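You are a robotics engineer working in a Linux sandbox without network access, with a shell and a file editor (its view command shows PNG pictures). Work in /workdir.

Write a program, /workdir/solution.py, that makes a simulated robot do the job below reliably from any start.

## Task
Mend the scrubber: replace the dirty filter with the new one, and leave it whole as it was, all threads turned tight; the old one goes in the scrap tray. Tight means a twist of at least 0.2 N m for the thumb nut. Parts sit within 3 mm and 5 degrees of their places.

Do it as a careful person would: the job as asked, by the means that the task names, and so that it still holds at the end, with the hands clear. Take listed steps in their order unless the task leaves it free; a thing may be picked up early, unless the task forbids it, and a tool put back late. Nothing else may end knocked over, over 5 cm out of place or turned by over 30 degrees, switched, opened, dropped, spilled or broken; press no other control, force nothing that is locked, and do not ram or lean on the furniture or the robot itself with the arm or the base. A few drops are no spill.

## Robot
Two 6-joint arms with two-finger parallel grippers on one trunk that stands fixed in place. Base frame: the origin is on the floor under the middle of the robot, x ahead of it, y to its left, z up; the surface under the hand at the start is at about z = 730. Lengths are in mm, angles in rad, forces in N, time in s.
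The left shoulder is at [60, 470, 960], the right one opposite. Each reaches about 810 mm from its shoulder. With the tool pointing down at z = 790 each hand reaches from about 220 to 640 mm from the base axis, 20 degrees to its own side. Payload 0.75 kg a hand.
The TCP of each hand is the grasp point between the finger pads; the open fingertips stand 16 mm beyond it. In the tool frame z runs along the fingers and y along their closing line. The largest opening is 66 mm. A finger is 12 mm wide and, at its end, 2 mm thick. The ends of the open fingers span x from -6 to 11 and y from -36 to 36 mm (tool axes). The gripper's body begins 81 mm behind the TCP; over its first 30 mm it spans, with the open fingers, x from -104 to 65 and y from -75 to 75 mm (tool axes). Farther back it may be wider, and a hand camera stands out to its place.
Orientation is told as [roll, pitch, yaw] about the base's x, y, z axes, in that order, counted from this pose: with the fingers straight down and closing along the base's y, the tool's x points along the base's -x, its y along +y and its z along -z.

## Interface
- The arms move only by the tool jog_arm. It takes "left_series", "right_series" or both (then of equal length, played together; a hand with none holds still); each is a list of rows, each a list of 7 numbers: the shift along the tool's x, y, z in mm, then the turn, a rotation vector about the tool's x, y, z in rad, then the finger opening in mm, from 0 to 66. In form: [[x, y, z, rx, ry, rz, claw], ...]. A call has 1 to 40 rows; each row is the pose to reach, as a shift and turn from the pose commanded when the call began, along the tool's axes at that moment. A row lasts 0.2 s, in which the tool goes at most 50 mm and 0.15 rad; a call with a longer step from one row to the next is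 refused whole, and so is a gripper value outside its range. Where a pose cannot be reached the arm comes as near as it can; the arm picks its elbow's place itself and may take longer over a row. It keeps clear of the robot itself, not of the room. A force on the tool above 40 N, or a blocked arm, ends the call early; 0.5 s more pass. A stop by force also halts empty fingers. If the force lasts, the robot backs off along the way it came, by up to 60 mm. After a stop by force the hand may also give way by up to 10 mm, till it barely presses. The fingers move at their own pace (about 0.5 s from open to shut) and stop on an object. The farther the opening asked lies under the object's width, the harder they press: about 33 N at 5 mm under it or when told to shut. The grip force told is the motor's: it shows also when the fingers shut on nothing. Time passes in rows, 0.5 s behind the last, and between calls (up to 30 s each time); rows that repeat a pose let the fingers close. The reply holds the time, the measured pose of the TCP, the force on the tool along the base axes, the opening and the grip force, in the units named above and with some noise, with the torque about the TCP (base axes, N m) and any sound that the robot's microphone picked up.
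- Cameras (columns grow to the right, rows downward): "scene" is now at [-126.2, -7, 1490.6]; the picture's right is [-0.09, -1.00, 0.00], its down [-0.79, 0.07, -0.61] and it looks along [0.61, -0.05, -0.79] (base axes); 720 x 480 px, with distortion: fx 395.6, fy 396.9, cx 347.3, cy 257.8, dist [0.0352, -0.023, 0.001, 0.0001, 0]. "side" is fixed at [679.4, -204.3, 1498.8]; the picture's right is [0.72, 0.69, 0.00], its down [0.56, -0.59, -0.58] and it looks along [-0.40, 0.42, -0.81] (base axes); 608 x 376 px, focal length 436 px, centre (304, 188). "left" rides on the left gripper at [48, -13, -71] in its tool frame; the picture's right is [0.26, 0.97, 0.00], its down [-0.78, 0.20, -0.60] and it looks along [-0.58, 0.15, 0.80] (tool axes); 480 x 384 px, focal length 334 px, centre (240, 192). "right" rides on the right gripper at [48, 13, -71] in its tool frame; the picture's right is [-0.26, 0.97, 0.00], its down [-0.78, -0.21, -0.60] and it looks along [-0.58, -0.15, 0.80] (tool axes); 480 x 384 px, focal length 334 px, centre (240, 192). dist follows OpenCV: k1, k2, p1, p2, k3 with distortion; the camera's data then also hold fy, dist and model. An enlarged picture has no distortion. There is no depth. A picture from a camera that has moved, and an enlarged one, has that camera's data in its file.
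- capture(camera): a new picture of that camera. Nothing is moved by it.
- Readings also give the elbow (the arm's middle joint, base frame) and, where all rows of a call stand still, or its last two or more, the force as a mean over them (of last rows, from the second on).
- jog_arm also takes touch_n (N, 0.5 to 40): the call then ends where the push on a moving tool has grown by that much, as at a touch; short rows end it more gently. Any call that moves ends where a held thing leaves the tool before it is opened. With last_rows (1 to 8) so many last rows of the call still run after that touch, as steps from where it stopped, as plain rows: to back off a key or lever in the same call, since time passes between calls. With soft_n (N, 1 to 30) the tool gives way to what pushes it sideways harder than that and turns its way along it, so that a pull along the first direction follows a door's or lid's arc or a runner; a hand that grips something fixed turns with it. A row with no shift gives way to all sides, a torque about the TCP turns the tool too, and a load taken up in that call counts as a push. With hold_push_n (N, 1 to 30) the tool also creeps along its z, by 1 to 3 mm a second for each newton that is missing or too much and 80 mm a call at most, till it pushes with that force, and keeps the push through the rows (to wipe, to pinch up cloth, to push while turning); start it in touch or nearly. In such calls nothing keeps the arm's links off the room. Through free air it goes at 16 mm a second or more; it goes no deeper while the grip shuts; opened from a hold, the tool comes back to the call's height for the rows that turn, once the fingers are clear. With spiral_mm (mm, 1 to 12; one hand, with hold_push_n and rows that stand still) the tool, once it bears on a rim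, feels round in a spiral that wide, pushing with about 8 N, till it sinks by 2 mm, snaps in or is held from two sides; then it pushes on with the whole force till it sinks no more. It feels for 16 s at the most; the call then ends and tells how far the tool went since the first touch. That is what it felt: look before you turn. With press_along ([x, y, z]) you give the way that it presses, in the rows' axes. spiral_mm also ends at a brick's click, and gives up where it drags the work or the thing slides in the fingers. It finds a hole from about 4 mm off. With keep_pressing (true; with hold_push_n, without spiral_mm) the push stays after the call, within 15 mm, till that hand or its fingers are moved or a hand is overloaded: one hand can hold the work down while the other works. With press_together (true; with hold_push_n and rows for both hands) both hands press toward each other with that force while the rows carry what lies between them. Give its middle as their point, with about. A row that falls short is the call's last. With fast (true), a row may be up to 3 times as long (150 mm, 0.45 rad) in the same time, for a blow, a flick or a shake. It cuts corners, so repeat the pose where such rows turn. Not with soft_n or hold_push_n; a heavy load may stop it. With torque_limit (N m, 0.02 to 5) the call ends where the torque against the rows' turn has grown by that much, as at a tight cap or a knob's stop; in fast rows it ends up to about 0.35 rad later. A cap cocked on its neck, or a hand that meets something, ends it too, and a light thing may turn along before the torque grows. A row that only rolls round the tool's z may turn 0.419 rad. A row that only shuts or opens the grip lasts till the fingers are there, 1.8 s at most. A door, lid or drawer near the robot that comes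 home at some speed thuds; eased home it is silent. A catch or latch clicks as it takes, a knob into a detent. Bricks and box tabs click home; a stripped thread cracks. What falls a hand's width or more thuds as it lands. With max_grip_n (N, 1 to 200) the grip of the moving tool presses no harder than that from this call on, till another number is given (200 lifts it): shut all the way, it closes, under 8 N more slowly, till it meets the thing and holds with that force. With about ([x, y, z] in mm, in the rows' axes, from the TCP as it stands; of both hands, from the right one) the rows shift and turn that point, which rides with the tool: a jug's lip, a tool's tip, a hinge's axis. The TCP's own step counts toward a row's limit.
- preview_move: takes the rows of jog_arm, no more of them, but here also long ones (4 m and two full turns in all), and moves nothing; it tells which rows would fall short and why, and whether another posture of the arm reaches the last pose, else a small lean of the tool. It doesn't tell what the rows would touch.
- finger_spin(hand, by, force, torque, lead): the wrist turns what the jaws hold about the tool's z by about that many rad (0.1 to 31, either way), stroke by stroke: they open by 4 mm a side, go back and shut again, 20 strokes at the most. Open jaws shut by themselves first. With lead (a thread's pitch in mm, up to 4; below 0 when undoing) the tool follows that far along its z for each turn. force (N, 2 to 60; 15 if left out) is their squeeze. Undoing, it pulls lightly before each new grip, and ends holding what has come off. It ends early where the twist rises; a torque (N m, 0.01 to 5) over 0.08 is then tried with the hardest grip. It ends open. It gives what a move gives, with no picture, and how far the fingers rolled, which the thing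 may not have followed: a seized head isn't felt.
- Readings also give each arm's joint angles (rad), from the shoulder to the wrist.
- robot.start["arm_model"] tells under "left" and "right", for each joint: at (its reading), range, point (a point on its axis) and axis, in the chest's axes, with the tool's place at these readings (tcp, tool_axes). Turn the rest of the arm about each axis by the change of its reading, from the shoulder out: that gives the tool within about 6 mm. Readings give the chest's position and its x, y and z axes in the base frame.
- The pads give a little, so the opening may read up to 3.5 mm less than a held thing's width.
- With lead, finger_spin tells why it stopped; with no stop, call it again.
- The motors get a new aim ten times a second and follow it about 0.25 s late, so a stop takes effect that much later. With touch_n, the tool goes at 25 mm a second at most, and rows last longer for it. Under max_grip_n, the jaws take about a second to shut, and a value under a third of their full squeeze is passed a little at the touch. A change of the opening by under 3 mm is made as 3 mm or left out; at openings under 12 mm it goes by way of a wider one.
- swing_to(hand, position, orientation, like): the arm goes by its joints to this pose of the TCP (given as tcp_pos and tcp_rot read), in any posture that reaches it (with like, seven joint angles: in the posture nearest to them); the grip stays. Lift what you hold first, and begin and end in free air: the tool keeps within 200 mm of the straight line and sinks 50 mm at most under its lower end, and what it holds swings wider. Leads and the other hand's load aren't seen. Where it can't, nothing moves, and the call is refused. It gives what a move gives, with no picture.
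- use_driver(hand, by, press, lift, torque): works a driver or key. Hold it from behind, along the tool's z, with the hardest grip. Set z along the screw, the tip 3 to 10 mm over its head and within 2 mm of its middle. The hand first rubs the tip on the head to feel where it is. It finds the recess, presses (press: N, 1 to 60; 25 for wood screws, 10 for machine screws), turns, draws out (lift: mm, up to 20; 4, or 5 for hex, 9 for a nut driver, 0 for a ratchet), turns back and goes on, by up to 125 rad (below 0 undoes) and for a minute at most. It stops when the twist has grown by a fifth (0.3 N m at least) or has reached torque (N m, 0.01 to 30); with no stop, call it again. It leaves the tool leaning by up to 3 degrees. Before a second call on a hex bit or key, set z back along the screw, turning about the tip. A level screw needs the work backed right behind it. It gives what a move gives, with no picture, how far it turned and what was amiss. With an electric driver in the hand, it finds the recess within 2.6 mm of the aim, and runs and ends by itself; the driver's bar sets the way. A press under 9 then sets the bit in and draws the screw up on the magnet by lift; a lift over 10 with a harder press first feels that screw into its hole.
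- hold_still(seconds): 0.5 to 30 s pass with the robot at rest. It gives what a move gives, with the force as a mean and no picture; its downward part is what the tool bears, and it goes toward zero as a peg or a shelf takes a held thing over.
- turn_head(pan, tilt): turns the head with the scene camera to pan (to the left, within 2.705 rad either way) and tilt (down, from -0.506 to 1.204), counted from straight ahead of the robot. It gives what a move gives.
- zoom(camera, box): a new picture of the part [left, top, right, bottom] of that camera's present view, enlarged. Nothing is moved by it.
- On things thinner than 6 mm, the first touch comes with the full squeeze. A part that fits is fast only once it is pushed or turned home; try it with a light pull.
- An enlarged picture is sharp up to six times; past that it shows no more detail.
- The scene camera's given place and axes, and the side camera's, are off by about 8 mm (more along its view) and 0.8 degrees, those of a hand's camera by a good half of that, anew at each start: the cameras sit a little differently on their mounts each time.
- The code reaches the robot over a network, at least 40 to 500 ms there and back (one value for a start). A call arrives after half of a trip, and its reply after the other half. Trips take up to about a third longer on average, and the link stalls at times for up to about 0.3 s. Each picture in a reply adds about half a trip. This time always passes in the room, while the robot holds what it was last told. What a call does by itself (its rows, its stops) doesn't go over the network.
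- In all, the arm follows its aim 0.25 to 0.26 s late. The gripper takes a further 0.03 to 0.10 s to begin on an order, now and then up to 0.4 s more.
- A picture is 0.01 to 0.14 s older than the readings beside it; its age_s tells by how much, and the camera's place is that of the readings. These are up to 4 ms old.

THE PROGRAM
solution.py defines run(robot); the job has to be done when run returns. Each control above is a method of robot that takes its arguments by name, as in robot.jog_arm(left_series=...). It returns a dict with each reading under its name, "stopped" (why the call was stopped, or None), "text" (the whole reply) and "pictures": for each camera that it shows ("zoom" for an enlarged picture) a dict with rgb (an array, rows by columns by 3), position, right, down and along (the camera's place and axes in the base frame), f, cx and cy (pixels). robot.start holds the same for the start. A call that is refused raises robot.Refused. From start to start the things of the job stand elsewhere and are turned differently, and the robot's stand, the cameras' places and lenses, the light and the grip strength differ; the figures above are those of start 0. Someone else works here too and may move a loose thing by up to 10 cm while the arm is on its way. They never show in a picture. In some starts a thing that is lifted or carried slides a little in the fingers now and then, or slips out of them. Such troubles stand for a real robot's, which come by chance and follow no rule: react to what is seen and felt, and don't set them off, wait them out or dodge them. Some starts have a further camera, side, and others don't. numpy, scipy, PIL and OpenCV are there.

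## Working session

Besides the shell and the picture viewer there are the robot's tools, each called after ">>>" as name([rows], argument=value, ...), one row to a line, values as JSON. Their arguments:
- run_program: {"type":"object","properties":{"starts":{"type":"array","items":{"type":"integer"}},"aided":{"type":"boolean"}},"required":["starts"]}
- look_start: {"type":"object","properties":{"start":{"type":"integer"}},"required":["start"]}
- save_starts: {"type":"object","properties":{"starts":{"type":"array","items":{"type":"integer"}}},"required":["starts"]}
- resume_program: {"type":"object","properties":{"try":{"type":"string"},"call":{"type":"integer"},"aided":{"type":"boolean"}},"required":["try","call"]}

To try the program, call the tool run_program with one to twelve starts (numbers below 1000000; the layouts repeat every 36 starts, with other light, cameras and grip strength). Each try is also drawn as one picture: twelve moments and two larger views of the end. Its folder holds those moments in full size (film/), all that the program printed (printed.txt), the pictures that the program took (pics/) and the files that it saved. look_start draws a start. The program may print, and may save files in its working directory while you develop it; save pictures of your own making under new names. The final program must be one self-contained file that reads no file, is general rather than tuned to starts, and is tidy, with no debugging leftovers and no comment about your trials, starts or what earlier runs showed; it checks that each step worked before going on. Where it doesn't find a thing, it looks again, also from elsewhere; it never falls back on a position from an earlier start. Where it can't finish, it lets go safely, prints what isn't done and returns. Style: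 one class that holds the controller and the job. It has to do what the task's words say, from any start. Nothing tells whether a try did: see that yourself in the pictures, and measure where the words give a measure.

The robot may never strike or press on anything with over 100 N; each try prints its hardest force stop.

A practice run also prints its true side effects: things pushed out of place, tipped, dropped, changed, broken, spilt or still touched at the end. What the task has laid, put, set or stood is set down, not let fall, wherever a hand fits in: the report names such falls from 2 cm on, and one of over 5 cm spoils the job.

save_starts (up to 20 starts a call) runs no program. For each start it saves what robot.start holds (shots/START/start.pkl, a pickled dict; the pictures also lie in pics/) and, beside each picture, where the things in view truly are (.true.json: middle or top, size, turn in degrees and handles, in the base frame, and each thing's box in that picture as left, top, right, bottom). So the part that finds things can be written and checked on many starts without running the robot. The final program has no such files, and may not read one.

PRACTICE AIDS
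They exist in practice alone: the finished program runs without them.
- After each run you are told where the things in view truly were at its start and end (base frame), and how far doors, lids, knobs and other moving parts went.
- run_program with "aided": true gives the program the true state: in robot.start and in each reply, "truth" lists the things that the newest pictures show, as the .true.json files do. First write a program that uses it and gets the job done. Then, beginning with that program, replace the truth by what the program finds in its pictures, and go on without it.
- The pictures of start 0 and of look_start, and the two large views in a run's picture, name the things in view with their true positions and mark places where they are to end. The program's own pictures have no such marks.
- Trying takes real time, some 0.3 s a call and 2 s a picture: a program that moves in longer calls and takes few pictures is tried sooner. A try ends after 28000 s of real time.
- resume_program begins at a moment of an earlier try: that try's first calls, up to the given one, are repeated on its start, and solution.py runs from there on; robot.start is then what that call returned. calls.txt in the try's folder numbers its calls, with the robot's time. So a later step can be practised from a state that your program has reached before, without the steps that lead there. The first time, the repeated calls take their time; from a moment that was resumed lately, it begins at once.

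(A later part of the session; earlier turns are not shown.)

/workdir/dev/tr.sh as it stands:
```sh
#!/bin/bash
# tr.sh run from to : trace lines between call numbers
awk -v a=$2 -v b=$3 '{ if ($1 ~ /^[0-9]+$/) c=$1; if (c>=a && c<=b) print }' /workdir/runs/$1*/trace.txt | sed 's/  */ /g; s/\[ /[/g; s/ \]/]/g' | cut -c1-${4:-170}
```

View /tmp/a.png

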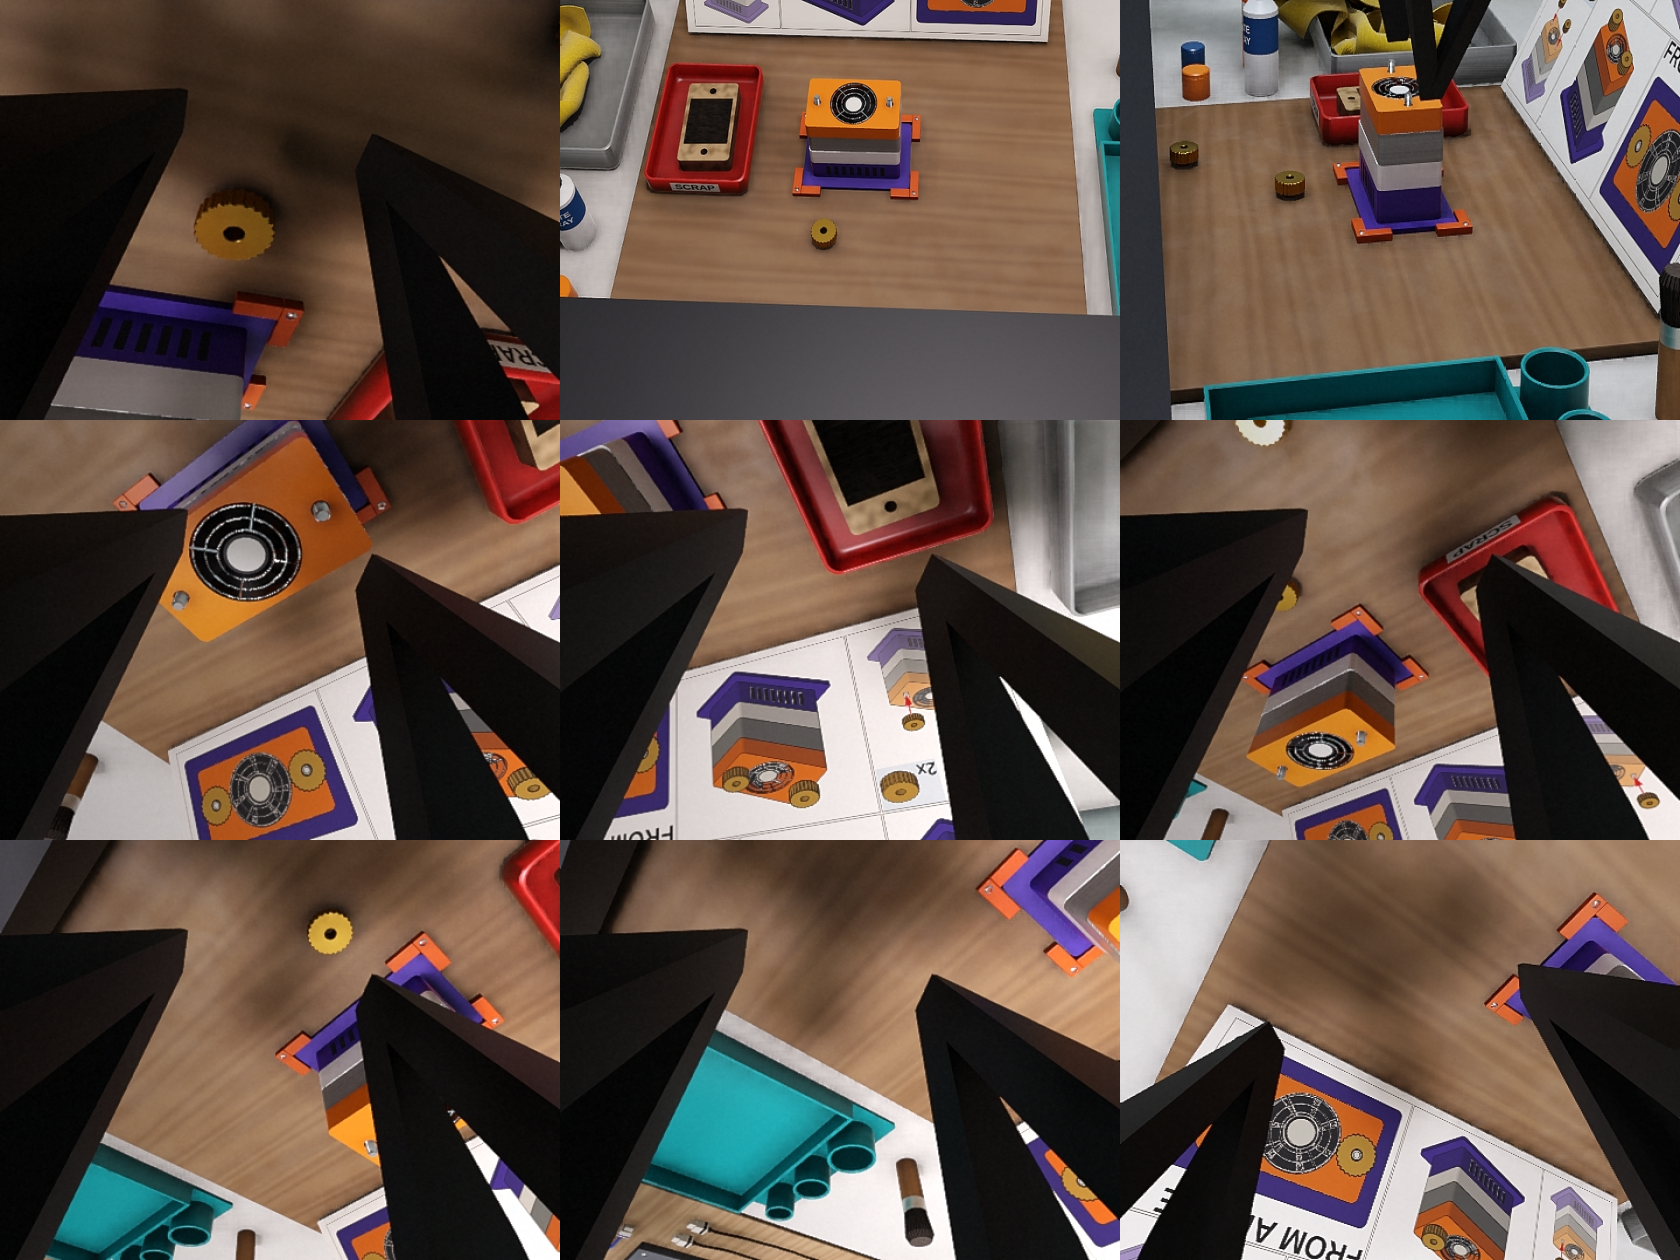

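```bash
cd /workdir/runs; for d in 01[6-9]* 02[0-2]*; do grep -n -A14 "slipped out" $d/trace.txt | grep -E "slipped|TRUE" | sed "s/^[0-9]*[-:]//; s/  */ /g" | tr '\n' '|' | cut -c1-900 | sed "s/^/$d: /"; grep -q "slipped out" $d/trace.txt && echo; done 2>/dev/null
```

```text
019_start112: >>> Trying again: the right nut slipped out of the hand.|339 t537 TRUE nut 342,59,746,-172,0|340 t539 TRUE nut 342,59,760,-172,1|

019_start75: >>> Trying again: the fan slipped out of the hand.|599 t1002 TRUE fan 313,209,747,-1,0|600 t1003 TRUE fan 312,210,762,-1,0|

020_start72: >>> Trying again: the fan slipped out of the hand.|321 t526 TRUE fan 379,86,826,-89,0; cart 379,85,796,-90,0|322 t528 TRUE fan 378,85,840,-90,0|>>> Trying again: the fan slipped out of the hand.|463 t778 TRUE cart 379,85,808,-90,1|

020_start90: >>> Trying again: the fan slipped out of the hand.|311 t498 TRUE old 379,34,776,-90,0|313 t500 TRUE fan 380,36,825,-91,1|314 t502 TRUE fan 379,36,837,-91,0|

021_start140: >>> Trying again: the cartridge slipped out of the hand.|360 t664 TRUE base 429,37,787,-90,1; cart 428,37,804,-90,1|361 t666 TRUE cart 429,37,817,-90,0|>>> Trying again: the dirty filter slipped out of the hand.|400 t741 TRUE old 429,35,788,-91,0|401 t743 TRUE old 429,36,801,-91,0|

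022_start123: >>> Trying again: the cartridge slipped out of the hand.|345 t592 TRUE base 428,35,787,-90,2; cart 427,36,805,-90,0; old 427,35,777,-90,2|346 t594 TRUE base 429,35,785,-90,0; cart 429,34,822,-90,0; old 429,35,776,-90,0|347 t596 TRUE cart 429,35,834,-90,0|>>> Trying again: the cartridge slipped out of the hand.|367 t639 TRUE cart 318,7,764,1,1|>>> Trying again: the right nut slipped out of the hand.|708 t1231 TRUE nut 340,67,759,-22,1|>>> Trying again: the right nut slipped out of the hand.|

022_start129: >>> Trying again: the new filter slipped out of the hand.|372 t562 TRUE new 296,-11,762,0,0|

022_start139: >>> Trying again: the cartridge slipped out of the hand.|400 t669 TRUE cart 266,177,750,0,0|401 t670 TRUE cart 266,176,765,-1,0|>>> Trying again: the left nut slipped out of the hand.|494 t814 TRUE nut 254,118,758,-35,0|
```

```bash
cd /workdir/runs; for d in 02[0-2]*; do echo "$d: $(grep -v '^t ' $d/printed.txt | sed 's/Trying again: //' | cut -c1-70 | tr '\n' '|' | cut -c1-520)"; done
```

```text
020_start100: 413 the cartridge is no longer where it was.|659 the left hand was stopped.|673 Stopped because the scrubber does not look as it should. Not done:|673 t 1025.2 cpu 47|
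020_start112: 377 the new filter is no longer where it was.|582 the left hand was stopped.|600 the left hand was stopped.|762 the left hand was stopped.|777 Stopped because the scrubber does not look as it should. Not done:|777 t 1219.8 cpu 51|
020_start72: 306 the fan slipped out of the hand.|446 the fan slipped out of the hand.|537 the fingers did not come round the left nut.|668 the left hand was stopped.|676 the scrubber has shifted.|682 the scrubber has shifted.|688 the scrubber has shifted.|695 the scrubber has shifted.|702 the scrubber has shifted.|708 the scrubber has shifted.|709 Stopped because it went wrong too often. Not done: tighten the lef|709 t 1211.8 cpu 71|
020_start75: 497 the left hand was stopped.|586 the left hand was stopped.|598 the scrubber has shifted.|611 the left hand was stopped.|623 the scrubber has shifted.|635 the left hand was stopped.|646 the scrubber has shifted.|658 the left hand was stopped.|661 Stopped because it went wrong too often. Not done: tighten the lef|661 t 1138.3 cpu 59|
020_start79: 87 the left hand was stopped.|559 the left hand was stopped.|573 Stopped because the scrubber does not look as it should. Not done:|573 t 1008.3 cpu 46|
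020_start81: 185 the left hand was stopped.|200 Stopped because the scrubber does not look as it should. Not done:|200 t 354.4 cpu 17|
020_start85: 624 the left hand was stopped.|638 Stopped because the scrubber does not look as it should. Not done:|638 t 945.9 cpu 42|
020_start90: 298 the fan slipped out of the hand.|815 the left hand was stopped.|829 the left hand was stopped.|843 Stopped because the scrubber does not look as it should. Not done:|843 t 1359.5 cpu 71|
021_start109: 718 The scrubber has its new filter, both nuts are tight and the dirty|718 t 1150.6 cpu 69|
021_start110: 270 the left hand was stopped.|301 the right nut is not seen on its stud.|311 the right nut is not on its stud.|332 the fingers did not close on the right nut.|341 the fingers did not close on the right nut.|351 the left hand was stopped.|363 the left hand was stopped.|374 the left hand was stopped.|377 Stopped because it went wrong too often. Not done: take off the ri|377 t 561.1 cpu 45|
021_start113: 281 the right nut is not seen on its stud.|292 the right nut is not on its stud.|347 Stopped because the right nut was not found. Not done: take off th|347 t 547.0 cpu 28|
021_start114: 192 the fingers did not close on the right nut.|278 the right nut is not seen on its stud.|287 the right nut is not on its stud.|338 Stopped because the right nut was not found. Not done: take off th|338 t 522.5 cpu 35|
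021_start116: 486 the fingers did not come round the left nut.|506 the fingers did not come round the left nut.|524 the fingers did not come round the left nut.|540 the fingers did not come round the left nut.|888 The scrubber has its new filter, both nuts are tight and the dirty|888 t 1491.1 cpu 55|
021_start118: 819 The scrubber has its new filter, both nuts are tight and the dirty|819 t 1149.7 cpu 56|
021_start119: 627 the fingers did not come round the right nut.|793 The scrubber has its new filter, both nuts are tight and the dirty|793 t 1272.2 cpu 67|
021_start120: 698 the fingers did not close on the right nut.|787 The scrubber has its new filter, both nuts are tight and the dirty|787 t 1321.6 cpu 56|
021_start122: 197 the left hand was stopped.|274 the hand did not come round the right nut.|502 the fan sticks on the studs.|860 The scrubber has its new filter, both nuts are tight and the dirty|860 t 1229.0 cpu 60|
021_start127: 677 the fingers did not close on the right nut.|765 The scrubber has its new filter, both nuts are tight and the dirty|765 t 1116.0 cpu 60|
021_start135: 246 the right nut is not seen on its stud.|262 the left hand was stopped.|270 the right nut is not on its stud.|800 The scrubber has its new filter, both nuts are tight and the dirty|800 t 1367.0 cpu 62|
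021_start140: 181 the left hand was stopped.|346 the cartridge slipped out of the hand.|383 the dirty filter slipped out of the hand.|809 The scrubber has its new filter, both nuts are tight and the dirty|809 t 1450.5 cpu 85|
022_start110: 391 the left nut is no longer where it was.|410 Stopped because the left nut was not found. Not done: tighten the |410 t 626.5 cpu 32|
022_start113: 229 the right nut is not seen on its stud.|380 Stopped because the scrubber does not look as it should. Not done:|380 t 611.6 cpu 24|
022_start114: 778 The scrubber has its new filter, both nuts are tight and the dirty|778 t 1136.0 cpu 61|
022_start123: 332 the cartridge slipped out of the hand.|351 the cartridge slipped out of the hand.|691 the right nut slipped out of the hand.|710 the right nut slipped out of the hand.|741 Stopped because the right nut was not found. Not done: tighten the|741 t 1295.8 cpu 58|
022_start124: 791 The scrubber has its new filter, both nuts are tight and the dirty|791 t 1295.1 cpu 67|
022_start129: 357 the new filter slipped out of the hand.|652 the right nut is not seen on its stud.|735 the left hand was stopped.|811 The scrubber has its new filter, both nuts are tight and the dirty|811 t 1203.3 cpu 66|
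022_start130: 496 the left nut has slid in the fingers.|888 The scrubber has its new filter, both nuts are tight and the dirty|888 t 1246.9 cpu 54|
022_start131: 737 The scrubber has its new filter, both nuts are tight and the dirty|737 t 1059.7 cpu 43|
022_start137: 750 The scrubber has its new filter, both nuts are tight and the dirty|750 t 1185.0 cpu 50|
022_start138: 730 The scrubber has its new filter, both nuts are tight and the dirty|730 t 1170.2 cpu 53|
022_start139: 324 the new filter is no longer where it was.|385 the cartridge slipped out of the hand.|464 the fingers did not come round the left nut.|478 the left nut slipped out of the hand.|816 The scrubber has its new filter, both nuts are tight and the dirty|816 t 1296.8 cpu 48|
022_start141: 852 The scrubber has its new filter, both nuts are tight and the dirty|852 t 1317.3 cpu 60|
```

```bash
cd /workdir/dev; ./tr.sh 022_start123 680 745 190
```

```text
681 t1180 look left right nut True #180 0.77 [5.3 0.1 -0.5 -0.6 -0.4 0.] [344.8 60.1 739.5] y-45 t0.0
682 t1183 settle 1 True [-1.1 -0.8 1.1 -0.2 -0.1 -0.2]
683 t1183 look left right nut True #181 0.52 [-0.8 0.4 -0.7 -0.4 -0.2 0.] [344.2 61.2 739.7] y-45 t0.0
684 t1186 move [346.8 59.7 765.2] [-1.8 0.7 -2.7 0.1 -0.1 0.2] [0.6, -0.8, 2.4]
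687 t1190 settle 3 True [0.4 -0.9 1.9 0.2 0.1 0.1]
688 t1191 roll J7 0.168 gap 24.6 33.2 F [0.0, -0.2, 4.4] M 0.0 [344.1 60.7 759.7]
689 t1193 TRUE nut 341,65,758,-23,1
689 t1193 move [343. 62.8 772.6] [1.1 -2.1 2.1 -0.7 -0.2 -0.] [0.5, -0.3, -3.5]
690 t1193 hold right nut True #182 0.47 [-0.6 -0.5 -0.3 -0.3 0.6 0.] [-0.9 0.2 1.5 0.3 0.8 0.1]
691 t1196 STOP row 5 (left hand): the held thing left the tool
691 t1196 TRUE nut 342,65,745,-22,0
>>> Trying again: the right nut slipped out of the hand.
693 t1198 sight left True #184 0.65 [1.3 1.1 0.4 0.7 -0.7 0.8] s17 [430.1 33.4 740.] -90.6 [7 2 -9 -19 5 4] 
693 t1198 ===== 10 tighten the right nut
696 t1204 spots right nut 0.63 [339.2 65.2 739.9] y-91 t0.0
698 t1209 look left right nut True #186 0.42 [-2.1 3.2 0.2 -0.1 -0. -0.] [342.4 67.2 740.1] y-91 t0.0
700 t1214 look left right nut True #187 0.71 [4.3 -0.2 -1.6 -0.2 0.2 -0.] [341.7 62.8 739.5] y-91 t0.0
700 t1214 plan right nut left 0 [1.1 0. 21.8] [341.7 62.8 739.5] y-91 t0.0
702 t1220 look left right nut True #188 0.76 [0.2 0.7 -1.4 -0.4 -0.9 -0.] [342.3 63.3 739.4] y-91 t0.0
704 t1225 settle 2 True [-1. -0.1 3.1 0.1 -0. 0.]
705 t1225 look left right nut True #189 0.49 [-0.9 -0.2 0.1 -0. -0.1 -0.] [342.1 64.3 739.8] y-91 t0.0
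706 t1228 move [342.3 62.8 763.3] [-0.2 0.5 -0.6 -0.1 0.4 0.3] [-0.2, 0.0, 0.5]
707 t1229 roll J7 -0.621 gap 24.6 33.2 F [-2.2, 2.4, 4.0] M -0.02 [341.9 62.8 762.7]
708 t1231 TRUE nut 340,67,759,-22,1
708 t1231 move [340.3 64.5 775.9] [1.6 -1.7 1.7 -0.5 -0.4 -0.1] [0.2, -0.8, -4.1]
709 t1231 hold right nut True #190 0.51 [-0.2 -0. -0.8 -0. 0.9 -0.] [-1.6 0. -1.9 -0.3 0.8 0.3]
710 t1239 STOP row 32 (left hand): the held thing left the tool
710 t1239 TRUE nut 412,12,829,135,0
>>> Trying again: the right nut slipped out of the hand.
712 t1244 sight left True #192 0.65 [0.3 -0. -0.1 0.4 -0.4 0.2] s7 [429.7 33.8 739.7] -90.5 [6 2 -10 -19 7 4] 
712 t1244 ===== 10 tighten the right nut
714 t1248 spots right nut 0.16 [409.2 9.2 823.9] y90 t0.0
716 t1250 look left right nut False #194 0.48 [-10.5 -15.2 -6.4 0.2 -0.3 0.] [429.4 -2.2 829.7] y-90 t0.0
718 t1252 look left right nut True #195 0.44 [0.6 5.1 -1.7 0.2 0. -0.] [404. 9.9 822.2] y90 t0.0
720 t1255 look left right nut True #196 0.38 [-8.8 5.4 -2.4 -0.2 -0.2 0.] [398.6 1.1 819.9] y90 t0.0
722 t1259 look left right nut False #197 0.46 [-40.6 1.7 -17.9 8.6 -5.8 -0.] [429.4 -2.2 829.7] y-90 t0.0
724 t1261 look left right nut False #198 0.49 [35.6 -2.7 26.4 -16.8 0.5 -0.] [409.2 9.2 823.9] y90 t0.0
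727 t1266 spots right nut 
727 t1266 spots right nut 
729 t1272 spots right nut 
731 t1275 spots right nut 
733 t1278 spots right nut 
735 t1280 spots right nut 
738 t1288 spots right nut 
740 t1291 spots right nut 
>>> Stopped because the right nut was not found. Not done: tighten the right nut; check the work.
>>> t 1295.8 cpu 58
```

```bash
cd /workdir/dev; ./tr.sh 022_start129 636 665 170; echo ------; ./tr.sh 022_start129 722 745 170; echo -----;  ./tr.sh 022_start130 484 500 170; echo -----;  ./tr.sh 022_start139 448 482 170
```

```text
636 t942 roll J7 2.746 gap 25.2 8.1 F [6.3, -6.2, 1.2] M 0.01 [424.5 -2.2 849.6]
637 t945 TRUE base 428,30,792,-98,6; fan 431,31,821,-98,6; cart 429,30,802,-98,6; new 426,30,782,-98,6; nut 437,68,833,99,6 428,-3,842,133,6
637 t945 roll J7 -2.733 gap 25.2 7.9 F [-5.0, 6.2, -2.3] M 0.02 [420. -5.5 852.2]
639 t947 TRUE fan 429,31,820,-98,5; nut 435,68,833,99,5 426,-3,841,132,5
640 t948 lift 1 -1.4
642 t952 sight left False #175 0.21 [0.7 1. -0.7 0.7 0.2 0.5] s12 [426. 31. 741.7] -90.4 [-1 -8 2 31 3 17] 
642 t952 rise 9.27 exp 4.21 #176 0.38 [0.5 -2.9 5.1 0.3 0.1 -0.]
644 t955 settle 1 True [1.6 -0.3 -2.9 1.7 1.2 -0.1]
646 t958 TRUE base 430,27,789,-92,4; fan 430,28,819,-92,4; cart 430,27,800,-92,4; new 429,27,780,-91,4; nut 431,65,831,105,4 429,-6,839,137,4
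646 t958 roll J7 2.744 gap 25.2 9.8 F [5.6, -8.2, 7.8] M -0.03 [423.8 -4. 855.]
647 t961 TRUE base 429,30,792,-97,7; fan 432,32,821,-97,7; cart 431,31,802,-97,7; new 428,30,783,-96,7; nut 438,68,833,100,7 430,-3,841,-177,7
647 t961 roll J7 -2.742 gap 25.5 9.8 F [0.6, -4.0, 3.7] M 0.07 [421.6 -4.5 854.4]
649 t963 TRUE base 425,31,789,-96,3; fan 426,32,818,-97,3; cart 426,31,800,-96,3; new 425,31,780,-96,3; nut 430,69,831,101,3 422,-2,838,-176,3
650 t964 lift 1 -0.4
652 t968 sight left False #177 0.62 [7.4 -4.8 3.6 -0.9 -3.3 -6.2] s370 [426. 31. 741.7] -90.4 [-1 -8 2 31 3 17] 
652 t968 rise None exp 5.13 #178 0.15 [0.7 -0.2 -1.9 -0. -0. -0.]
>>> Trying again: the right nut is not seen on its stud.
654 t972 move [422.4 -2.1 900.2] [2. -2.6 3.7 1.8 1.1 -0.] [-1.3, 0.4, -2.8]
660 t985 settle 3 True [0.4 -0.5 2.1 -0.3 -0.3 -0.1]
662 t988 settle 2 True [-0.4 1.1 -1.3 -0.3 -0.4 -0.2]
663 t989 roll J7 -0.846 gap 53.0 33.1 F [-2.6, 3.6, 1.9] M -0.01 [422.2 25.7 835.8]
664 t991 TRUE base 430,38,789,-91,4; fan 430,40,818,-91,4; cart 430,39,800,-91,4; new 429,38,780,-90,4; nut 430,77,830,106,4 430,6,838,-170,4
664 t991 move [426.5 33.8 835.7] [1.2 3. 0.1 0.2 0.2 0.5] [8.6, -12.2, -4.2]
------
722 t1078 roll J7 2.743 gap 25.5 8.6 F [-2.8, 4.1, 0.0] M -0.03 [424. -2.3 850.4]
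723 t1082 TRUE nut 429,0,830,105,0
723 t1082 roll J7 -2.740 gap 25.5 8.9 F [0.1, -0.4, -0.1] M 0.09 [422.9 -2.7 850.3]
727 t1086 lift 2 0.5
729 t1089 sight left True #192 0.62 [0.3 0.3 -0.2 0. -0. -0.5] s2 [425.5 31.5 741.9] -90.7 [-1 -10 5 31 3 18] 
729 t1089 rise 0.26 exp 1.52 #193 0.55 [0.2 0.5 -1.3 0. 0. 0.]
732 t1093 settle 2 True [0.6 -0.7 -1.7 1.6 1.1 -0.1]
734 t1096 roll J7 2.745 gap 25.5 7.8 F [7.0, -8.7, 5.1] M -0.02 [424.4 -2.8 848.3]
735 t1100 STOP row 14 (left hand): the held thing left the tool
735 t1100 TRUE base 421,36,791,-90,11; fan 415,36,821,-90,11; cart 419,36,802,-90,11; new 422,36,782,-90,11; nut 413,72,835,107,11 413,0,835,105,11
>>> Trying again: the left hand was stopped.
736 t1103 TRUE base 430,36,785,-90,0; fan 430,36,815,-90,0; cart 430,36,796,-90,0; new 429,36,776,-90,0; nut 430,72,829,107,0 430,0,829,105,0
736 t1103 move [422.7 -7.8 893.9] [0.5 -1.9 2.1 1.4 0.9 -0.1] [0.2, -0.8, -1.9]
738 t1108 sight left True #195 0.62 [-0.2 0. -0.4 0.2 -0. 0.3] s2 [425.5 31.6 741.6] -90.5 [-1 -9 3 32 5 17] 
738 t1108 ===== 10 tighten the right nut
740 t1116 sight left True #196 0.70 [-0.2 0.2 0.5 -0. 0.1 -0.1] s0 [425.6 31.6 741.6] -90.5 [-1 -8 3 32 4 18] 
742 t1119 settle 2 True [2.4 -1.1 0.8 2.1 1.5 -0.]
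743 t1119 sight left True #197 0.64 [0.1 0.3 0.1 0. -0. 0.] s0 [425.8 31.6 741.5] -90.5 [-1 -8 3 32 4 18] 
744 t1119 sight left True #198 0.64 [-0. 0. -0. 0. -0. 0.] s0 [425.8 31.6 741.5] -90.4 [-1 -8 3 32 4 18] 
744 t1119 rise -0.11 exp 0.65 #199 0.52 [-0.1 0.2 -0.8 -0. -0. -0.]
-----
484 t708 hold left nut True #131 0.61 [0.1 -0.1 -0.5 0.1 0.7 0.] [-2.1 0.1 -0.9 0.3 1.3 0.]
484 t708 sight left True #132 0.74 [-0.2 -0.8 0.3 -0.3 -0.2 -0.3] s2 [432.6 37.2 739.5] -89.4 [-32 8 -16 46 44 13] [-36.3 -1.2 33.7]
485 t709 TRUE nut 431,71,852,138,1
485 t709 settle 1 True [-0.7 1. -2.4 -0.6 -0.4 -0.]
486 t709 hold left nut True #133 0.58 [0. -0. 0.1 0. -0.2 -0.] [-2.1 0. -0.8 0.4 1.1 0.]
486 t709 sight left True #134 0.73 [-0.1 -0.2 0.1 -0.3 -0.1 -0.1] s2 [432.7 37.3 739.7] -89.4 [-32 8 -16 46 43 14] [-35.1 0.5 22.5]
487 t710 TRUE nut 428,67,846,138,0
487 t710 settle 1 True [0.1 1.8 -0.5 0.1 -0.2 -0.1]
488 t711 TRUE nut 426,68,841,138,0
489 t712 TRUE nut 427,70,841,138,0
489 t712 settle 1 True [0.1 -0.1 2.2 -0.1 0.2 -0.]
490 t715 TRUE cart 429,35,796,-90,0; nut 429,71,836,138,1
490 t715 dab [-2. -1.1 2.2 0.1 0.4 0.1] [0.3, -0.9, 5.3] h 5.8
491 t715 hold left nut True #135 0.54 [-0.2 -0.1 0.6 -0.2 -0.1 0.] [-2.2 -0.1 -0.2 0.1 1. 0.]
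491 t715 sight left True #136 0.64 [-0.6 -1.6 0.9 -0.2 0.6 -0.4] s8 [431.9 37.1 740.2] -89.6 [-32 9 -18 46 43 13] [-35.6 -0.4 5.7]
492 t717 TRUE nut 429,70,844,138,1
492 t717 lift 1 1.0
494 t719 settle 1 True [-0. 0.3 0.3 -0.1 0.2 -0.]
495 t721 TRUE nut 429,72,835,137,0
495 t721 dab [-1.1 0.8 0.3 0.3 0.1 0.1] [1.0, -2.6, 5.8] h 7.7
496 t721 hold left nut True #137 0.45 [-0.7 -0.1 -0. 0.1 2.8 0.] [-4.4 -0.5 2.1 0.2 3.8 0.]
>>> Trying again: the left nut has slid in the fingers.
497 t724 TRUE nut 430,74,873,137,1
497 t724 move [431.6 77.8 889.6] [-0.6 -2.3 2. -0.2 -0.1 -0.2] [-1.8, 1.0, -3.9]
497 t724 ===== 9 tighten the left nut
498 t724 spots scrap tray 0.03 [445.9 215. 739.9] y-12 t0.0
498 t724 place left nut [296.7 66. 740.2] y0 t0.0
499 t730 TRUE nut 301,69,783,26,3
500 t730 hold left nut True #139 0.50 [1.3 0.4 -1.6 -0. -0.2 0.] [-3.2 -0.1 0.5 0.2 3.6 0.]
-----
448 t744 hold fan True #136 0.77 [-0.1 -0. 0. -0.1 0.8 0.] [0.7 0.1 -0.8 -0.2 1.7 -0.2]
452 t748 sight left True #137 0.77 [0.4 -0.3 0.3 -0.6 0.7 0.] s11 [384.7 85.1 740.8] -89.8 [-34 -6 2 73 -2 -1] 
452 t748 ===== 9 tighten the left nut
452 t748 plan left nut left 0 [1.1 0. 21.8] [257.7 116.3 739.8] y-90 t0.0
454 t752 look left left nut True #138 0.75 [0.6 0.1 0. -0.2 -0.2 -0.] [257.7 116. 740.5] y-90 t0.0
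455 t755 settle 1 True [-0.4 -0.5 -0. -0.3 -0.2 -0.2]
456 t755 look left left nut True #139 0.49 [-0.1 0.4 0.5 0.3 0.1 -0.] [258.1 116.1 740.9] y-90 t0.0
457 t758 move [257.5 114.7 767.4] [0.6 0.2 -3.8 -0.2 -0.3 0.] [0.7, -0.3, 2.2]
464 t766 settle 7 False [-1.7 5.5 -16. 1.6 0.6 -0.1]
>>> Trying again: the fingers did not come round the left nut.
466 t770 move [263. 105. 838.7] [-3.1 4.3 -19.5 2.6 1.7 0.1] [0.5, 0.4, -3.8]
466 t770 ===== 9 tighten the left nut
466 t770 plan left nut left 0 [1.1 0. 21.8] [258.1 116.1 740.9] y-90 t0.0
468 t773 look left left nut True #140 0.75 [0.4 -0.5 -2.4 0.1 -0.2 -0.] [257.5 116.4 740.] y-90 t0.0
470 t777 settle 2 True [-1. -0.4 2. 0.1 0. -0.3]
471 t777 look left left nut True #141 0.42 [-0. 0.3 1.3 -0.4 0.1 0.] [257.9 116.3 741.] y-90 t0.0
472 t780 move [258.3 113.1 767.4] [-0.4 2. -3.6 0.4 0.2 0.3] [-0.2, 1.7, 2.4]
474 t782 settle 2 True [-0.9 -0.1 0.3 -0.1 -0. -0.4]
475 t783 TRUE nut 255,116,746,-18,3
475 t783 roll J7 -0.498 gap 24.8 32.9 F [0.4, 0.6, 2.0] M 0.02 [259.3 115.7 762.4]
476 t785 TRUE nut 254,117,760,-18,3
476 t785 move [258.1 116.3 776.1] [1.1 -0.6 1.3 -0.1 -0.3 -0.4] [0.0, -0.9, -4.0]
477 t785 hold left nut True #142 0.45 [0.6 1.1 -0.2 -0.3 -2.7 -0.] [0.1 -0.3 0.1 -0.4 -2.9 -0.3]
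478 t788 STOP row 8 (left hand): the held thing left the tool
478 t788 SOUND thud
478 t788 TRUE nut 255,116,745,-36,0
>>> Trying again: the left nut slipped out of the hand.
478 t788 ===== 9 tighten the left nut
481 t792 spots left nut 0.47 [258.9 116.1 740.6] y-90 t0.0
```

```bash
cd /workdir/dev; cat ecc.py creep.py raw.py zs.py; ./tr.sh 022_start129 612 638 170; python creep.py 022_start129 628 650
```

```text
from dbg import *
import sys
from st import strokes
def job(run):
    f=sorted(glob.glob('/workdir/runs/%s*/ck_*.pkl'%run),key=lambda g:int(g.split('_')[-1][:-4]))[2]
    j=Job.__new__(Job); vars(j).update(pickle.load(open(f,'rb'))[1]); return j
def qof(j,r):
    arm=j.left; turned=Rotation.from_euler('xyz',r['left_tcp_rot']).as_matrix()
    return j.joints_for(arm,frame(turned,r['left_tcp_pos'])@hanging(0),np.array(r['left_joint angles'])[JOINTS],0.001)
def rows(run):
    j=job(run); L=[l for l in log(run) if l[0]!='fit']; F=[f for f in fits(run) if len(f['shape']['solids'])==1 and f['shape']['solids'][0][1]==12.5 and 'q' in f['pic']]
    for s in strokes(run):
        if s[1]>20: continue
        f=[f for f in F if f['call']<s[0]][-1]
        if s[0]-f['call']>12: continue
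        nut=j.tool(j.left,f['pic']['q'])@j.mount(j.left)@f['fit']['pose']
        c=apply(nut,(0,0,7)); k=max(i for i in range(s[0]-1) if L[i][0]=='jog_arm' and L[i][1].get('left_series',[[0]*7])[-1][6]>0)
        e=[apply(inv(j.tool(j.left,qof(j,L[i][2]))),c) for i in (k,k+1,s[0]-2,s[0]-1)]
        yield s,e
if __name__=='__main__':
    A=[]
    for run in sys.argv[1:]:
        for s,e in rows(run):
            A.append(np.r_[e[0],e[1],e[2]])
            if s[12] or abs(s[3])>12 or np.hypot(*e[2][:2])>2.3: print(run[-3:],s[0],'d%.0f miss%.0f z%d tilt%d'%(s[2],s[3],s[4][2],s[7]),*[np.round(v,1) for v in e],'STOP'*s[12])
    A=np.array(A); print(len(A),A.mean(0),A.std(0),(A[:,3:6]-A[:,:3]).std(0),(A[:,6:9]-A[:,3:6]).std(0))
from ecc import *
def series(run):
    j=job(run); arm=j.left; L=[l for l in log(run) if l[0]!='fit']
    cmd=None; prev=None
    for i,(n,a,r) in enumerate(L,1):
        if 'left_tcp_pos' not in r: continue
        q=qof(j,r)
        if cmd is None: cmd=j.forward(arm,arm.at)[0]; aim=q.copy()
        if n=='jog_arm' and 'left_series' in a:
            row=np.array(a['left_series'][-1]); rows=np.array(a['left_series'])
            if r.get('stopped'): cmd=j.forward(arm,q)[0]; aim=q.copy(); prev=(q,r['time']); yield i,'stop',q,aim,None,None,rows,r; continue
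            cmd=cmd@frame(turn(row[3:6]),row[:3]); aim=q.copy()
            for _ in range(6):
                p,s=j.forward(arm,aim); aim=aim+np.linalg.solve(s,misfit(cmd,p))
            still=abs(rows[:,:5]).max()<1e-6
            if prev: yield i,'still' if still else 'move',q,aim,prev[0],r['time']-prev[1],rows,r
        prev=(q,r['time'])
if __name__=='__main__':
    for run in sys.argv[1:2]:
        for i,k,q,aim,q0,dt,rows,r in series(run):
            if int(sys.argv[2])<=i<=int(sys.argv[3]) and q0 is not None:
                print(i,k,len(rows),'gap',rows[-1][6],'dt %.1f'%dt,'lead',np.round((aim-q)*1e3).astype(int),'dq',np.round((q-q0)*1e3).astype(int)[:5],'z',r['left_tcp_pos'][2])
from dbg import *
import sys
run,a,b=sys.argv[1],int(sys.argv[2]),int(sys.argv[3]); off=int(sys.argv[4]) if len(sys.argv)>4 else 0
L=[l for l in log(run) if l[0]!='fit']
for i,(n,arg,r) in enumerate(L,1+off):
    if a<=i<=b and n=='jog_arm':
        h='left' if 'left_series' in arg else 'right'; rows=arg[h+'_series']
        extra=[l for l in r['text'].split('\n') if not l.startswith(('left_','right_','time','chest','head','left joints','right joints'))]
        print(i,len(rows),np.round(rows[-1][:3],1),np.round(np.array(rows[-1][3:6])*1000),'q',r[h+'_joint angles'],r[h+'_tcp_pos'],r[h+'_wrist_force'],' | '.join(extra)[:200])
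import re,glob,sys,numpy as np
rows=[]
for d in sorted(glob.glob('/workdir/runs/%s*'%sys.argv[1])):
    z0=739; step=0; last=None; rise=0; setz=None
    for l in open(d+'/trace.txt'):
        m=re.search(r'===== (\d+)',l)
        if m: step=int(m[1])
        m=re.search(r'sight left True.* s\d+ \[\s*(\S+)\s+(\S+)\s+(\S+)\s*\]',l)
        if m: z0=float(m[3])
        m=re.search(r'rise \S+ exp (\S+)',l)
        if m: rise=float(m[1]); last=None
        m=re.search(r'settle \d+ \w+ \[\s*(\S+)\s+(\S+)\s+(\S+)',l)
        if m: setz=float(m[3]); last='settle'
        m=re.search(r'roll J7 (\S+) gap (\S+) (\S+) .*\[\s*(\S+)\s+(\S+)\s+(\S+)\s*\]',l)
        if m and step in(1,2,9,10) and float(m[3])<20:
            tip=float(m[6])-16.3-z0-84-rise
            if last=='settle': rows.append([step,rise,6.3-setz,tip,np.nan,float(m[2])]); last='grip'
            elif last=='grip': rows[-1][4]=tip
R=np.array(rows); np.set_printoptions(precision=1,suppress=True)
for s in (1,2,9,10):
    r=R[R[:,0]==s]; print(s,len(r),'settled',np.percentile(r[:,2],[0,5,50,95,100]),'grip',np.percentile(r[:,3],[0,5,50,95,100]),'end',np.nanpercentile(r[:,4],[0,5,50,95,100]),'end over fan',np.nanpercentile(r[:,4]+r[:,1],[0,5,50]))
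612 t910 TRUE nut 430,-1,847,116,3
612 t910 settle 1 True [0.1 -0.9 -1.3 -0. -0. -0.2]
614 t912 TRUE nut 431,-3,849,116,3
614 t912 settle 1 True [-0.3 0.3 0.1 0. 0.1 -0.]
615 t914 TRUE nut 429,-1,835,116,0
615 t914 dab [0.2 -0. 2.7 2.2 1.7 0.1] [-0.7, 3.0, 8.7] h 5.4
616 t914 hold right nut True #169 0.55 [0.5 0.1 0. 0.4 -2.1 -0.] [-0.9 -0.1 -2.6 0.9 -2.1 0.1]
616 t914 sight left True #170 0.69 [0.1 -0.2 -0.4 0.1 -0. 0.4] s2 [426.5 30.7 741.7] -90.6 [-1 -7 0 31 3 17] [36.3 0.4 5.6]
617 t916 TRUE fan 428,35,815,-90,1; nut 428,71,830,107,1 428,-1,836,31,1
617 t916 roll J7 1.263 gap 24.7 32.8 F [-4.0, 7.5, 5.6] M 0.0 [425.4 -4.5 855.8]
621 t921 lift 2 3.5
623 t922 sight left True #171 0.65 [-0. -0.4 -0. 0.2 -0.2 0.3] s2 [426. 31. 741.7] -90.4 [-1 -8 2 31 3 17] 
623 t922 rise 5.81 exp 5.76 #172 0.45 [-0. 0.1 0. -0. 0.1 -0.]
625 t925 settle 1 True [1.3 -0.3 -1.2 2. 1.6 0.]
626 t926 roll J7 2.747 gap 25.2 9.0 F [4.0, -4.5, -0.2] M 0.0 [425. -3.5 853.8]
627 t930 TRUE base 431,35,788,-90,1; fan 431,35,817,-90,1; cart 431,35,798,-90,1; new 430,36,778,-90,1; nut 431,72,831,107,1 431,0,837,79,1
627 t930 roll J7 -2.735 gap 25.0 8.6 F [-2.5, 3.9, -2.9] M 0.03 [426. -3.5 857.]
628 t931 TRUE base 431,35,790,-90,1; fan 431,35,820,-90,1; cart 431,35,801,-90,1; new 430,36,781,-90,1; nut 431,72,834,107,1 431,0,840,79,1
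629 t932 TRUE base 431,30,789,-89,3; fan 430,32,818,-89,3; cart 431,31,800,-89,3; new 430,30,780,-88,3; nut 429,69,831,108,3 431,-3,840,79,3
629 t932 lift 0 2.5
631 t935 sight left False #173 0.67 [7.7 1.9 3.6 0.9 -3.4 1.6] s331 [426. 31. 741.7] -90.4 [-1 -8 2 31 3 17] 
631 t935 rise 6.88 exp 4.89 #174 0.46 [-0.2 0.3 2. 0. 0. 0.]
634 t939 settle 2 True [0.6 -0.7 -3.1 1.7 1.3 -0.1]
636 t942 roll J7 2.746 gap 25.2 8.1 F [6.3, -6.2, 1.2] M 0.01 [424.5 -2.2 849.6]
637 t945 TRUE base 428,30,792,-98,6; fan 431,31,821,-98,6; cart 429,30,802,-98,6; new 426,30,782,-98,6; nut 437,68,833,99,6 428,-3,842,133,6
637 t945 roll J7 -2.733 gap 25.2 7.9 F [-5.0, 6.2, -2.3] M 0.02 [420. -5.5 852.2]
628 move 1 gap 0.0 dt 0.9 lead [  5 -46  35   4 -24   0] dq [  0   1 -10  -1  11] z 855.6
629 still 1 gap 40.0 dt 1.0 lead [  5 -45  42   5 -22   0] dq [ 0  0 -7 -1 -3] z 857.8
630 still 14 gap 40.0 dt 3.4 lead [  5 -45  42   2 -17  14] dq [ 0 -1  0  3 -5] z 858.4
632 move 1 gap 40.0 dt 1.3 lead [  5 -41  32   3 -19   5] dq [ 0  1 -7  0  4] z 859.8
633 move 3 gap 40.0 dt 1.3 lead [  8 -17  28   3  -7   4] dq [1 4 4 1 9] z 856.4
634 move 3 gap 40.0 dt 1.1 lead [  8 -16  29   2 -11   3] dq [ 0 10  0  0  2] z 850.5
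635 move 1 gap 40.0 dt 0.8 lead [  8 -29  32   2 -16   3] dq [ 0  3 -4  0  6] z 849.9
636 still 1 gap 0.0 dt 2.0 lead [  8 -29  16   3  -1   2] dq [  0   0  16  -2 -15] z 845.4
637 still 14 gap 0.0 dt 3.4 lead [  0 -34  35  -2 -18 -14] dq [  8   5 -19   5  17] z 848.0
638 move 1 gap 0.0 dt 0.8 lead [  3 -31  29   0 -15  -2] dq [0 0 0 0 0] z 848.0
639 still 1 gap 40.0 dt 1.0 lead [  3 -31  29   0 -15  -2] dq [0 0 0 0 0] z 848.0
640 move 3 gap 40.0 dt 1.2 lead [  3 -61  33   4 -10  -2] dq [ 0 -7 -4 -3 -5] z 853.1
641 still 14 gap 40.0 dt 3.4 lead [  4 -58  35   3 -20  16] dq [-1 -3 -2  1  9] z 855.4
643 move 1 gap 40.0 dt 2.2 lead [  4 -30  36   4 -16   6] dq [ 0 -1 -1  0  4] z 855.9
644 move 3 gap 40.0 dt 1.2 lead [  3 -15  27   1  -8   4] dq [ -5   2  12  -1 -14] z 851.2
645 move 1 gap 40.0 dt 1.0 lead [  3 -36  54   3 -26   3] dq [  0  12 -28  -2  19] z 852.3
646 still 1 gap 0.0 dt 1.8 lead [  2 -29  35   3 -12   3] dq [  1  -7  19   0 -14] z 850.8
647 still 14 gap 0.0 dt 3.5 lead [  0 -31  36  -4 -17  -5] dq [ 1  1 -1  6  4] z 850.2
648 move 1 gap 0.0 dt 0.8 lead [  3 -28  27   0  -8  -3] dq [0 0 0 0 0] z 850.2
649 still 1 gap 40.0 dt 1.0 lead [  3 -29  26   4  -8  -3] dq [ 0  0  0 -4  0] z 849.9
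650 move 3 gap 40.0 dt 1.2 lead [  4 -62  38   4 -16  -2] dq [ -2  -1 -15   1   9] z 855.1
```

```bash
cd /workdir/dev; ./tr.sh 022_start113 196 232 170; python creep.py 022_start113 208 229; python ecc.py 022_start113 022_start129 022_start131 022_start141 2>&1 | cut -c1-600
```

```text
196 t298 settle 2 True [0. 0.2 -2.4 1.3 1.1 0.1]
198 t301 roll J7 -2.746 gap 25.2 8.3 F [0.6, -1.0, 3.8] M 0.04 [434.6 3.7 852.5]
205 t309 settle 5 True [-0. 0.3 -2.9 1.4 1.4 0.1]
207 t313 TRUE nut 430,-1,831,-143,0
207 t313 roll J7 -2.742 gap 0.0 14.2 F [-5.9, 8.0, 0.1] M -0.01 [433.3 1.1 853.9]
211 t318 settle 2 True [0.4 0.5 3.1 1.1 0.8 -0.1]
213 t320 roll J7 -2.740 gap 25.2 8.1 F [1.7, -0.6, 0.0] M -0.05 [433.6 4.7 844.6]
214 t324 TRUE nut 430,-1,834,169,0
214 t324 roll J7 2.733 gap 25.4 8.0 F [-3.2, 5.3, -2.4] M 0.0 [433.8 5.1 846.9]
215 t325 TRUE base 430,31,790,-89,5; fan 430,33,820,-89,5; cart 430,31,801,-89,5; old 431,30,781,-89,5; nut 430,-1,840,170,5
216 t326 TRUE base 430,29,789,-89,3; fan 430,32,819,-89,3; cart 430,31,800,-89,3; old 430,29,780,-89,3; nut 430,-4,838,170,3
216 t326 lift 0 -1.4
218 t330 sight left False #50 0.63 [7.2 1.3 4. 0.8 -2.1 0.6] s146 [433.3 39.9 739.2] -89.7 [-14 0 1 -1 7 -42] 
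218 t330 rise 5.37 exp 2.76 #51 0.49 [2.2 -0.6 2.6 0.1 0.2 0.]
221 t334 settle 2 True [0.6 0.2 -2.4 0.9 0.7 0.1]
223 t336 roll J7 -2.747 gap 25.4 8.3 F [-3.8, 4.9, 0.4] M -0.01 [431.4 3.9 846.8]
224 t340 TRUE base 432,31,791,-78,10; fan 426,31,820,-78,10; cart 429,31,801,-79,10; old 433,32,782,-79,10; nut 431,-6,838,110,10
224 t340 roll J7 2.737 gap 26.1 10.3 F [8.8, -10.2, 8.7] M -0.04 [434. 2.8 851.4]
225 t341 TRUE base 431,31,793,-78,10; fan 426,31,822,-78,10; cart 429,31,803,-79,10; nut 431,-5,841,111,10
226 t342 TRUE base 435,31,790,-78,6; fan 432,31,820,-78,6; cart 434,31,801,-78,6; old 436,31,781,-78,6; nut 437,-5,838,111,6
227 t343 lift 1 0.2
229 t347 sight left False #52 0.25 [0.5 1.4 -5.3 -0.6 1.6 1.1] s81 [433.3 39.9 739.2] -89.7 [-14 0 1 -1 7 -42] 
229 t347 rise None exp 4.44 #53 0.16 [0.7 1.9 -6.8 -0.1 0.1 0.]
>>> Trying again: the right nut is not seen on its stud.
231 t352 move [431.1 5.1 891.2] [2. -2.4 4.6 1.4 1.2 0.3] [5.1, -7.1, -1.0]
208 still 1 gap 40.0 dt 1.1 lead [ -1 -12  27  -4 -12  -1] dq [ 0  0 -1  4  0] z 854.9
209 move 1 gap 40.0 dt 0.8 lead [-1 -8  9  3 -6 -1] dq [ 0  1 -3 -1  1] z 855.5
210 move 3 gap 40.0 dt 1.3 lead [-3  1  9  3 -4  0] dq [-1 12  0 -1 18] z 848.5
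211 move 3 gap 40.0 dt 1.3 lead [-3 -5  6  2 -1 -2] dq [ -1   7   4   0 -14] z 843.4
212 move 1 gap 40.0 dt 0.8 lead [ -3 -14   9   1  -6  -2] dq [-1 -1 -4  0  5] z 845.3
213 still 1 gap 0.0 dt 1.9 lead [ -1 -15  10   3  -4  -2] dq [-2  1 -1 -1 -1] z 845.2
214 still 14 gap 0.0 dt 3.5 lead [ -1 -15  19   4 -14  15] dq [-1  1 -9  0 10] z 847.5
215 move 1 gap 0.0 dt 1.0 lead [ -1 -19  27   4 -21   1] dq [  0   1 -23  -1  21] z 854.1
216 still 1 gap 40.0 dt 1.1 lead [ -1 -19  27   4 -18   1] dq [ 0  0  1  0 -3] z 854.0
217 still 14 gap 40.0 dt 3.6 lead [  0 -19  12   2  -9  -6] dq [-1  0 15  2 -9] z 849.3
219 move 1 gap 40.0 dt 1.4 lead [  0 -13  12   2  -4  -3] dq [ 0  0 -7 -1  4] z 851.6
220 move 3 gap 40.0 dt 1.2 lead [  3 -13  16   2  -6  -1] dq [ 1  0 -4  0 17] z 852.6
221 move 3 gap 40.0 dt 1.3 lead [ 1 -1 12  2 -9  0] dq [  3   1   4  -1 -13] z 850.6
222 move 1 gap 40.0 dt 0.9 lead [  2 -14  -1   3   2   0] dq [  0   3  12   0 -11] z 844.9
223 still 1 gap 0.0 dt 1.8 lead [  0 -14   7   2  -2   0] dq [ 1  0 -7  0  4] z 847.4
224 still 14 gap 0.0 dt 3.5 lead [ 2 -9 11  5  2 13] dq [-2 -5 -5 -2 -4] z 852.0
225 move 1 gap 0.0 dt 0.9 lead [  2 -15  22   5 -17  -1] dq [  0   0 -10  -1  17] z 854.9
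226 still 1 gap 40.0 dt 1.1 lead [  2 -15  18   1  -8  -2] dq [-1  0  4  4 -9] z 854.0
227 move 3 gap 40.0 dt 1.3 lead [  2 -45  28   3 -15  -2] dq [ 0 -1 -9 -3  6] z 857.3
228 still 14 gap 40.0 dt 3.8 lead [  1 -39  12   2  -8  -8] dq [ 1 -6 17  1 -7] z 856.0
113 74 d315 miss1 z831 tilt0 [ 0.3 -0.  12. ] [ 2.3  0.2 12. ] [ 2.3  0.2 12. ] [ 2.5  0.3 12.5] 
113 117 d97 miss0 z835 tilt1 [ 3.   0.9 13.8] [ 2.7  0.3 13.5] [ 2.7  0.3 13.5] [ 0.7  1.7 14.2] 
113 224 d314 miss13 z838 tilt10 [2.6 2.1 8.8] [ 2.2  1.  11.2] [ 2.2  1.  11.2] [ 0.4  1.6 15.8] 
129 258 d315 miss6 z835 tilt1 [2.4 0.5 9.3] [ 3.  -0.2  9.1] [ 3.  -0.2  9.1] [ 2.2 -0.8  8.9] 
129 637 d-314 miss-8 z840 tilt6 [ 1.7 -0.8 14.6] [ 2.3 -0.4 10.1] [ 2.3 -0.4 10.1] [ 4.3 -3.8 12.7] 
129 723 d-314 miss-93 z830 tilt0 [ 1.  -0.  14.8] [ 1.5 -0.3 16.9] [ 1.5 -0.3 16.9] [ 2.  -0.  16.8] 
129 735 d-313 miss47 z829 tilt11 [ 1.2 -0.4 15.2] [ 1.3 -0.2 15.2] [ 1.3 -0.2 15.2] [-2.  -6.3 22.6] STOP
129 752 d-202 miss163 z829 tilt2 [ 0.2 -0.1 16.1] [ 2.   0.3 15.8] [ 2.   0.3 15.8] [-0.9  0.2 19.7] 
131 64 d315 miss1 z831 tilt0 [ 3.7 -0.8 14.2] [ 2.4 -0.7 14. ] [ 2.4 -0.7 14. ] [ 1.4 -0.5 14.8] 
131 196 d315 miss1 z833 tilt0 [ 2.   0.7 13.5] [ 2.5 -0.2 13.3] [ 2.5 -0.2 13.3] [ 1.7 -1.  14.1] 
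131 663 d-314 miss0 z832 tilt2 [ 3.2  0.2 11.3] [ 2.5 -0.6 11.5] [ 2.5 -0.6 11.5] [ 1.   1.8 11.7] 
141 47 d315 miss1 z829 tilt0 [ 3.5  1.1 13.4] [ 3.3  0.4 13.4] [ 3.3  0.4 13.4] [ 2.9 -0.5 14.4] 
141 67 d314 miss2 z831 tilt0 [ 2.1  1.5 14.9] [ 2.1  1.  14.8] [ 2.1  1.  14.8] [ 2.4  0.8 15.2] 
141 89 d314 miss2 z833 tilt0 [ 2.8 -0.3 14.8] [ 2.7 -0.2 14.7] [ 2.7 -0.2 14.7] [ 2.6 -0.2 15.4] 
141 178 d314 miss2 z831 tilt1 [ 1.   1.8 14.8] [ 3.   1.3 12.8] [ 3.   1.3 12.8] [ 3.2  1.7 15.3] 
141 203 d314 miss1 z831 tilt0 [ 3.5 -0.3 13.9] [ 3.   0.4 13. ] [ 3.   0.4 13. ] [ 3.  -0.9 14.7] 
141 214 d314 miss3 z832 tilt1 [1.9 0.3 8.9] [ 2.7  0.5 10.4] [ 2.7  0.5 10.4] [ 2.7 -0.2 12.1] 
95 [ 1.35 -0.01 14.21  1.18 -0.   14.21  1.18 -0.   14.21] [0.85 0.85 1.82 0.86 0.56 1.95 0.86 0.56 1.95] [0.73 0.58 1.2 ] [0. 0. 0.]
```

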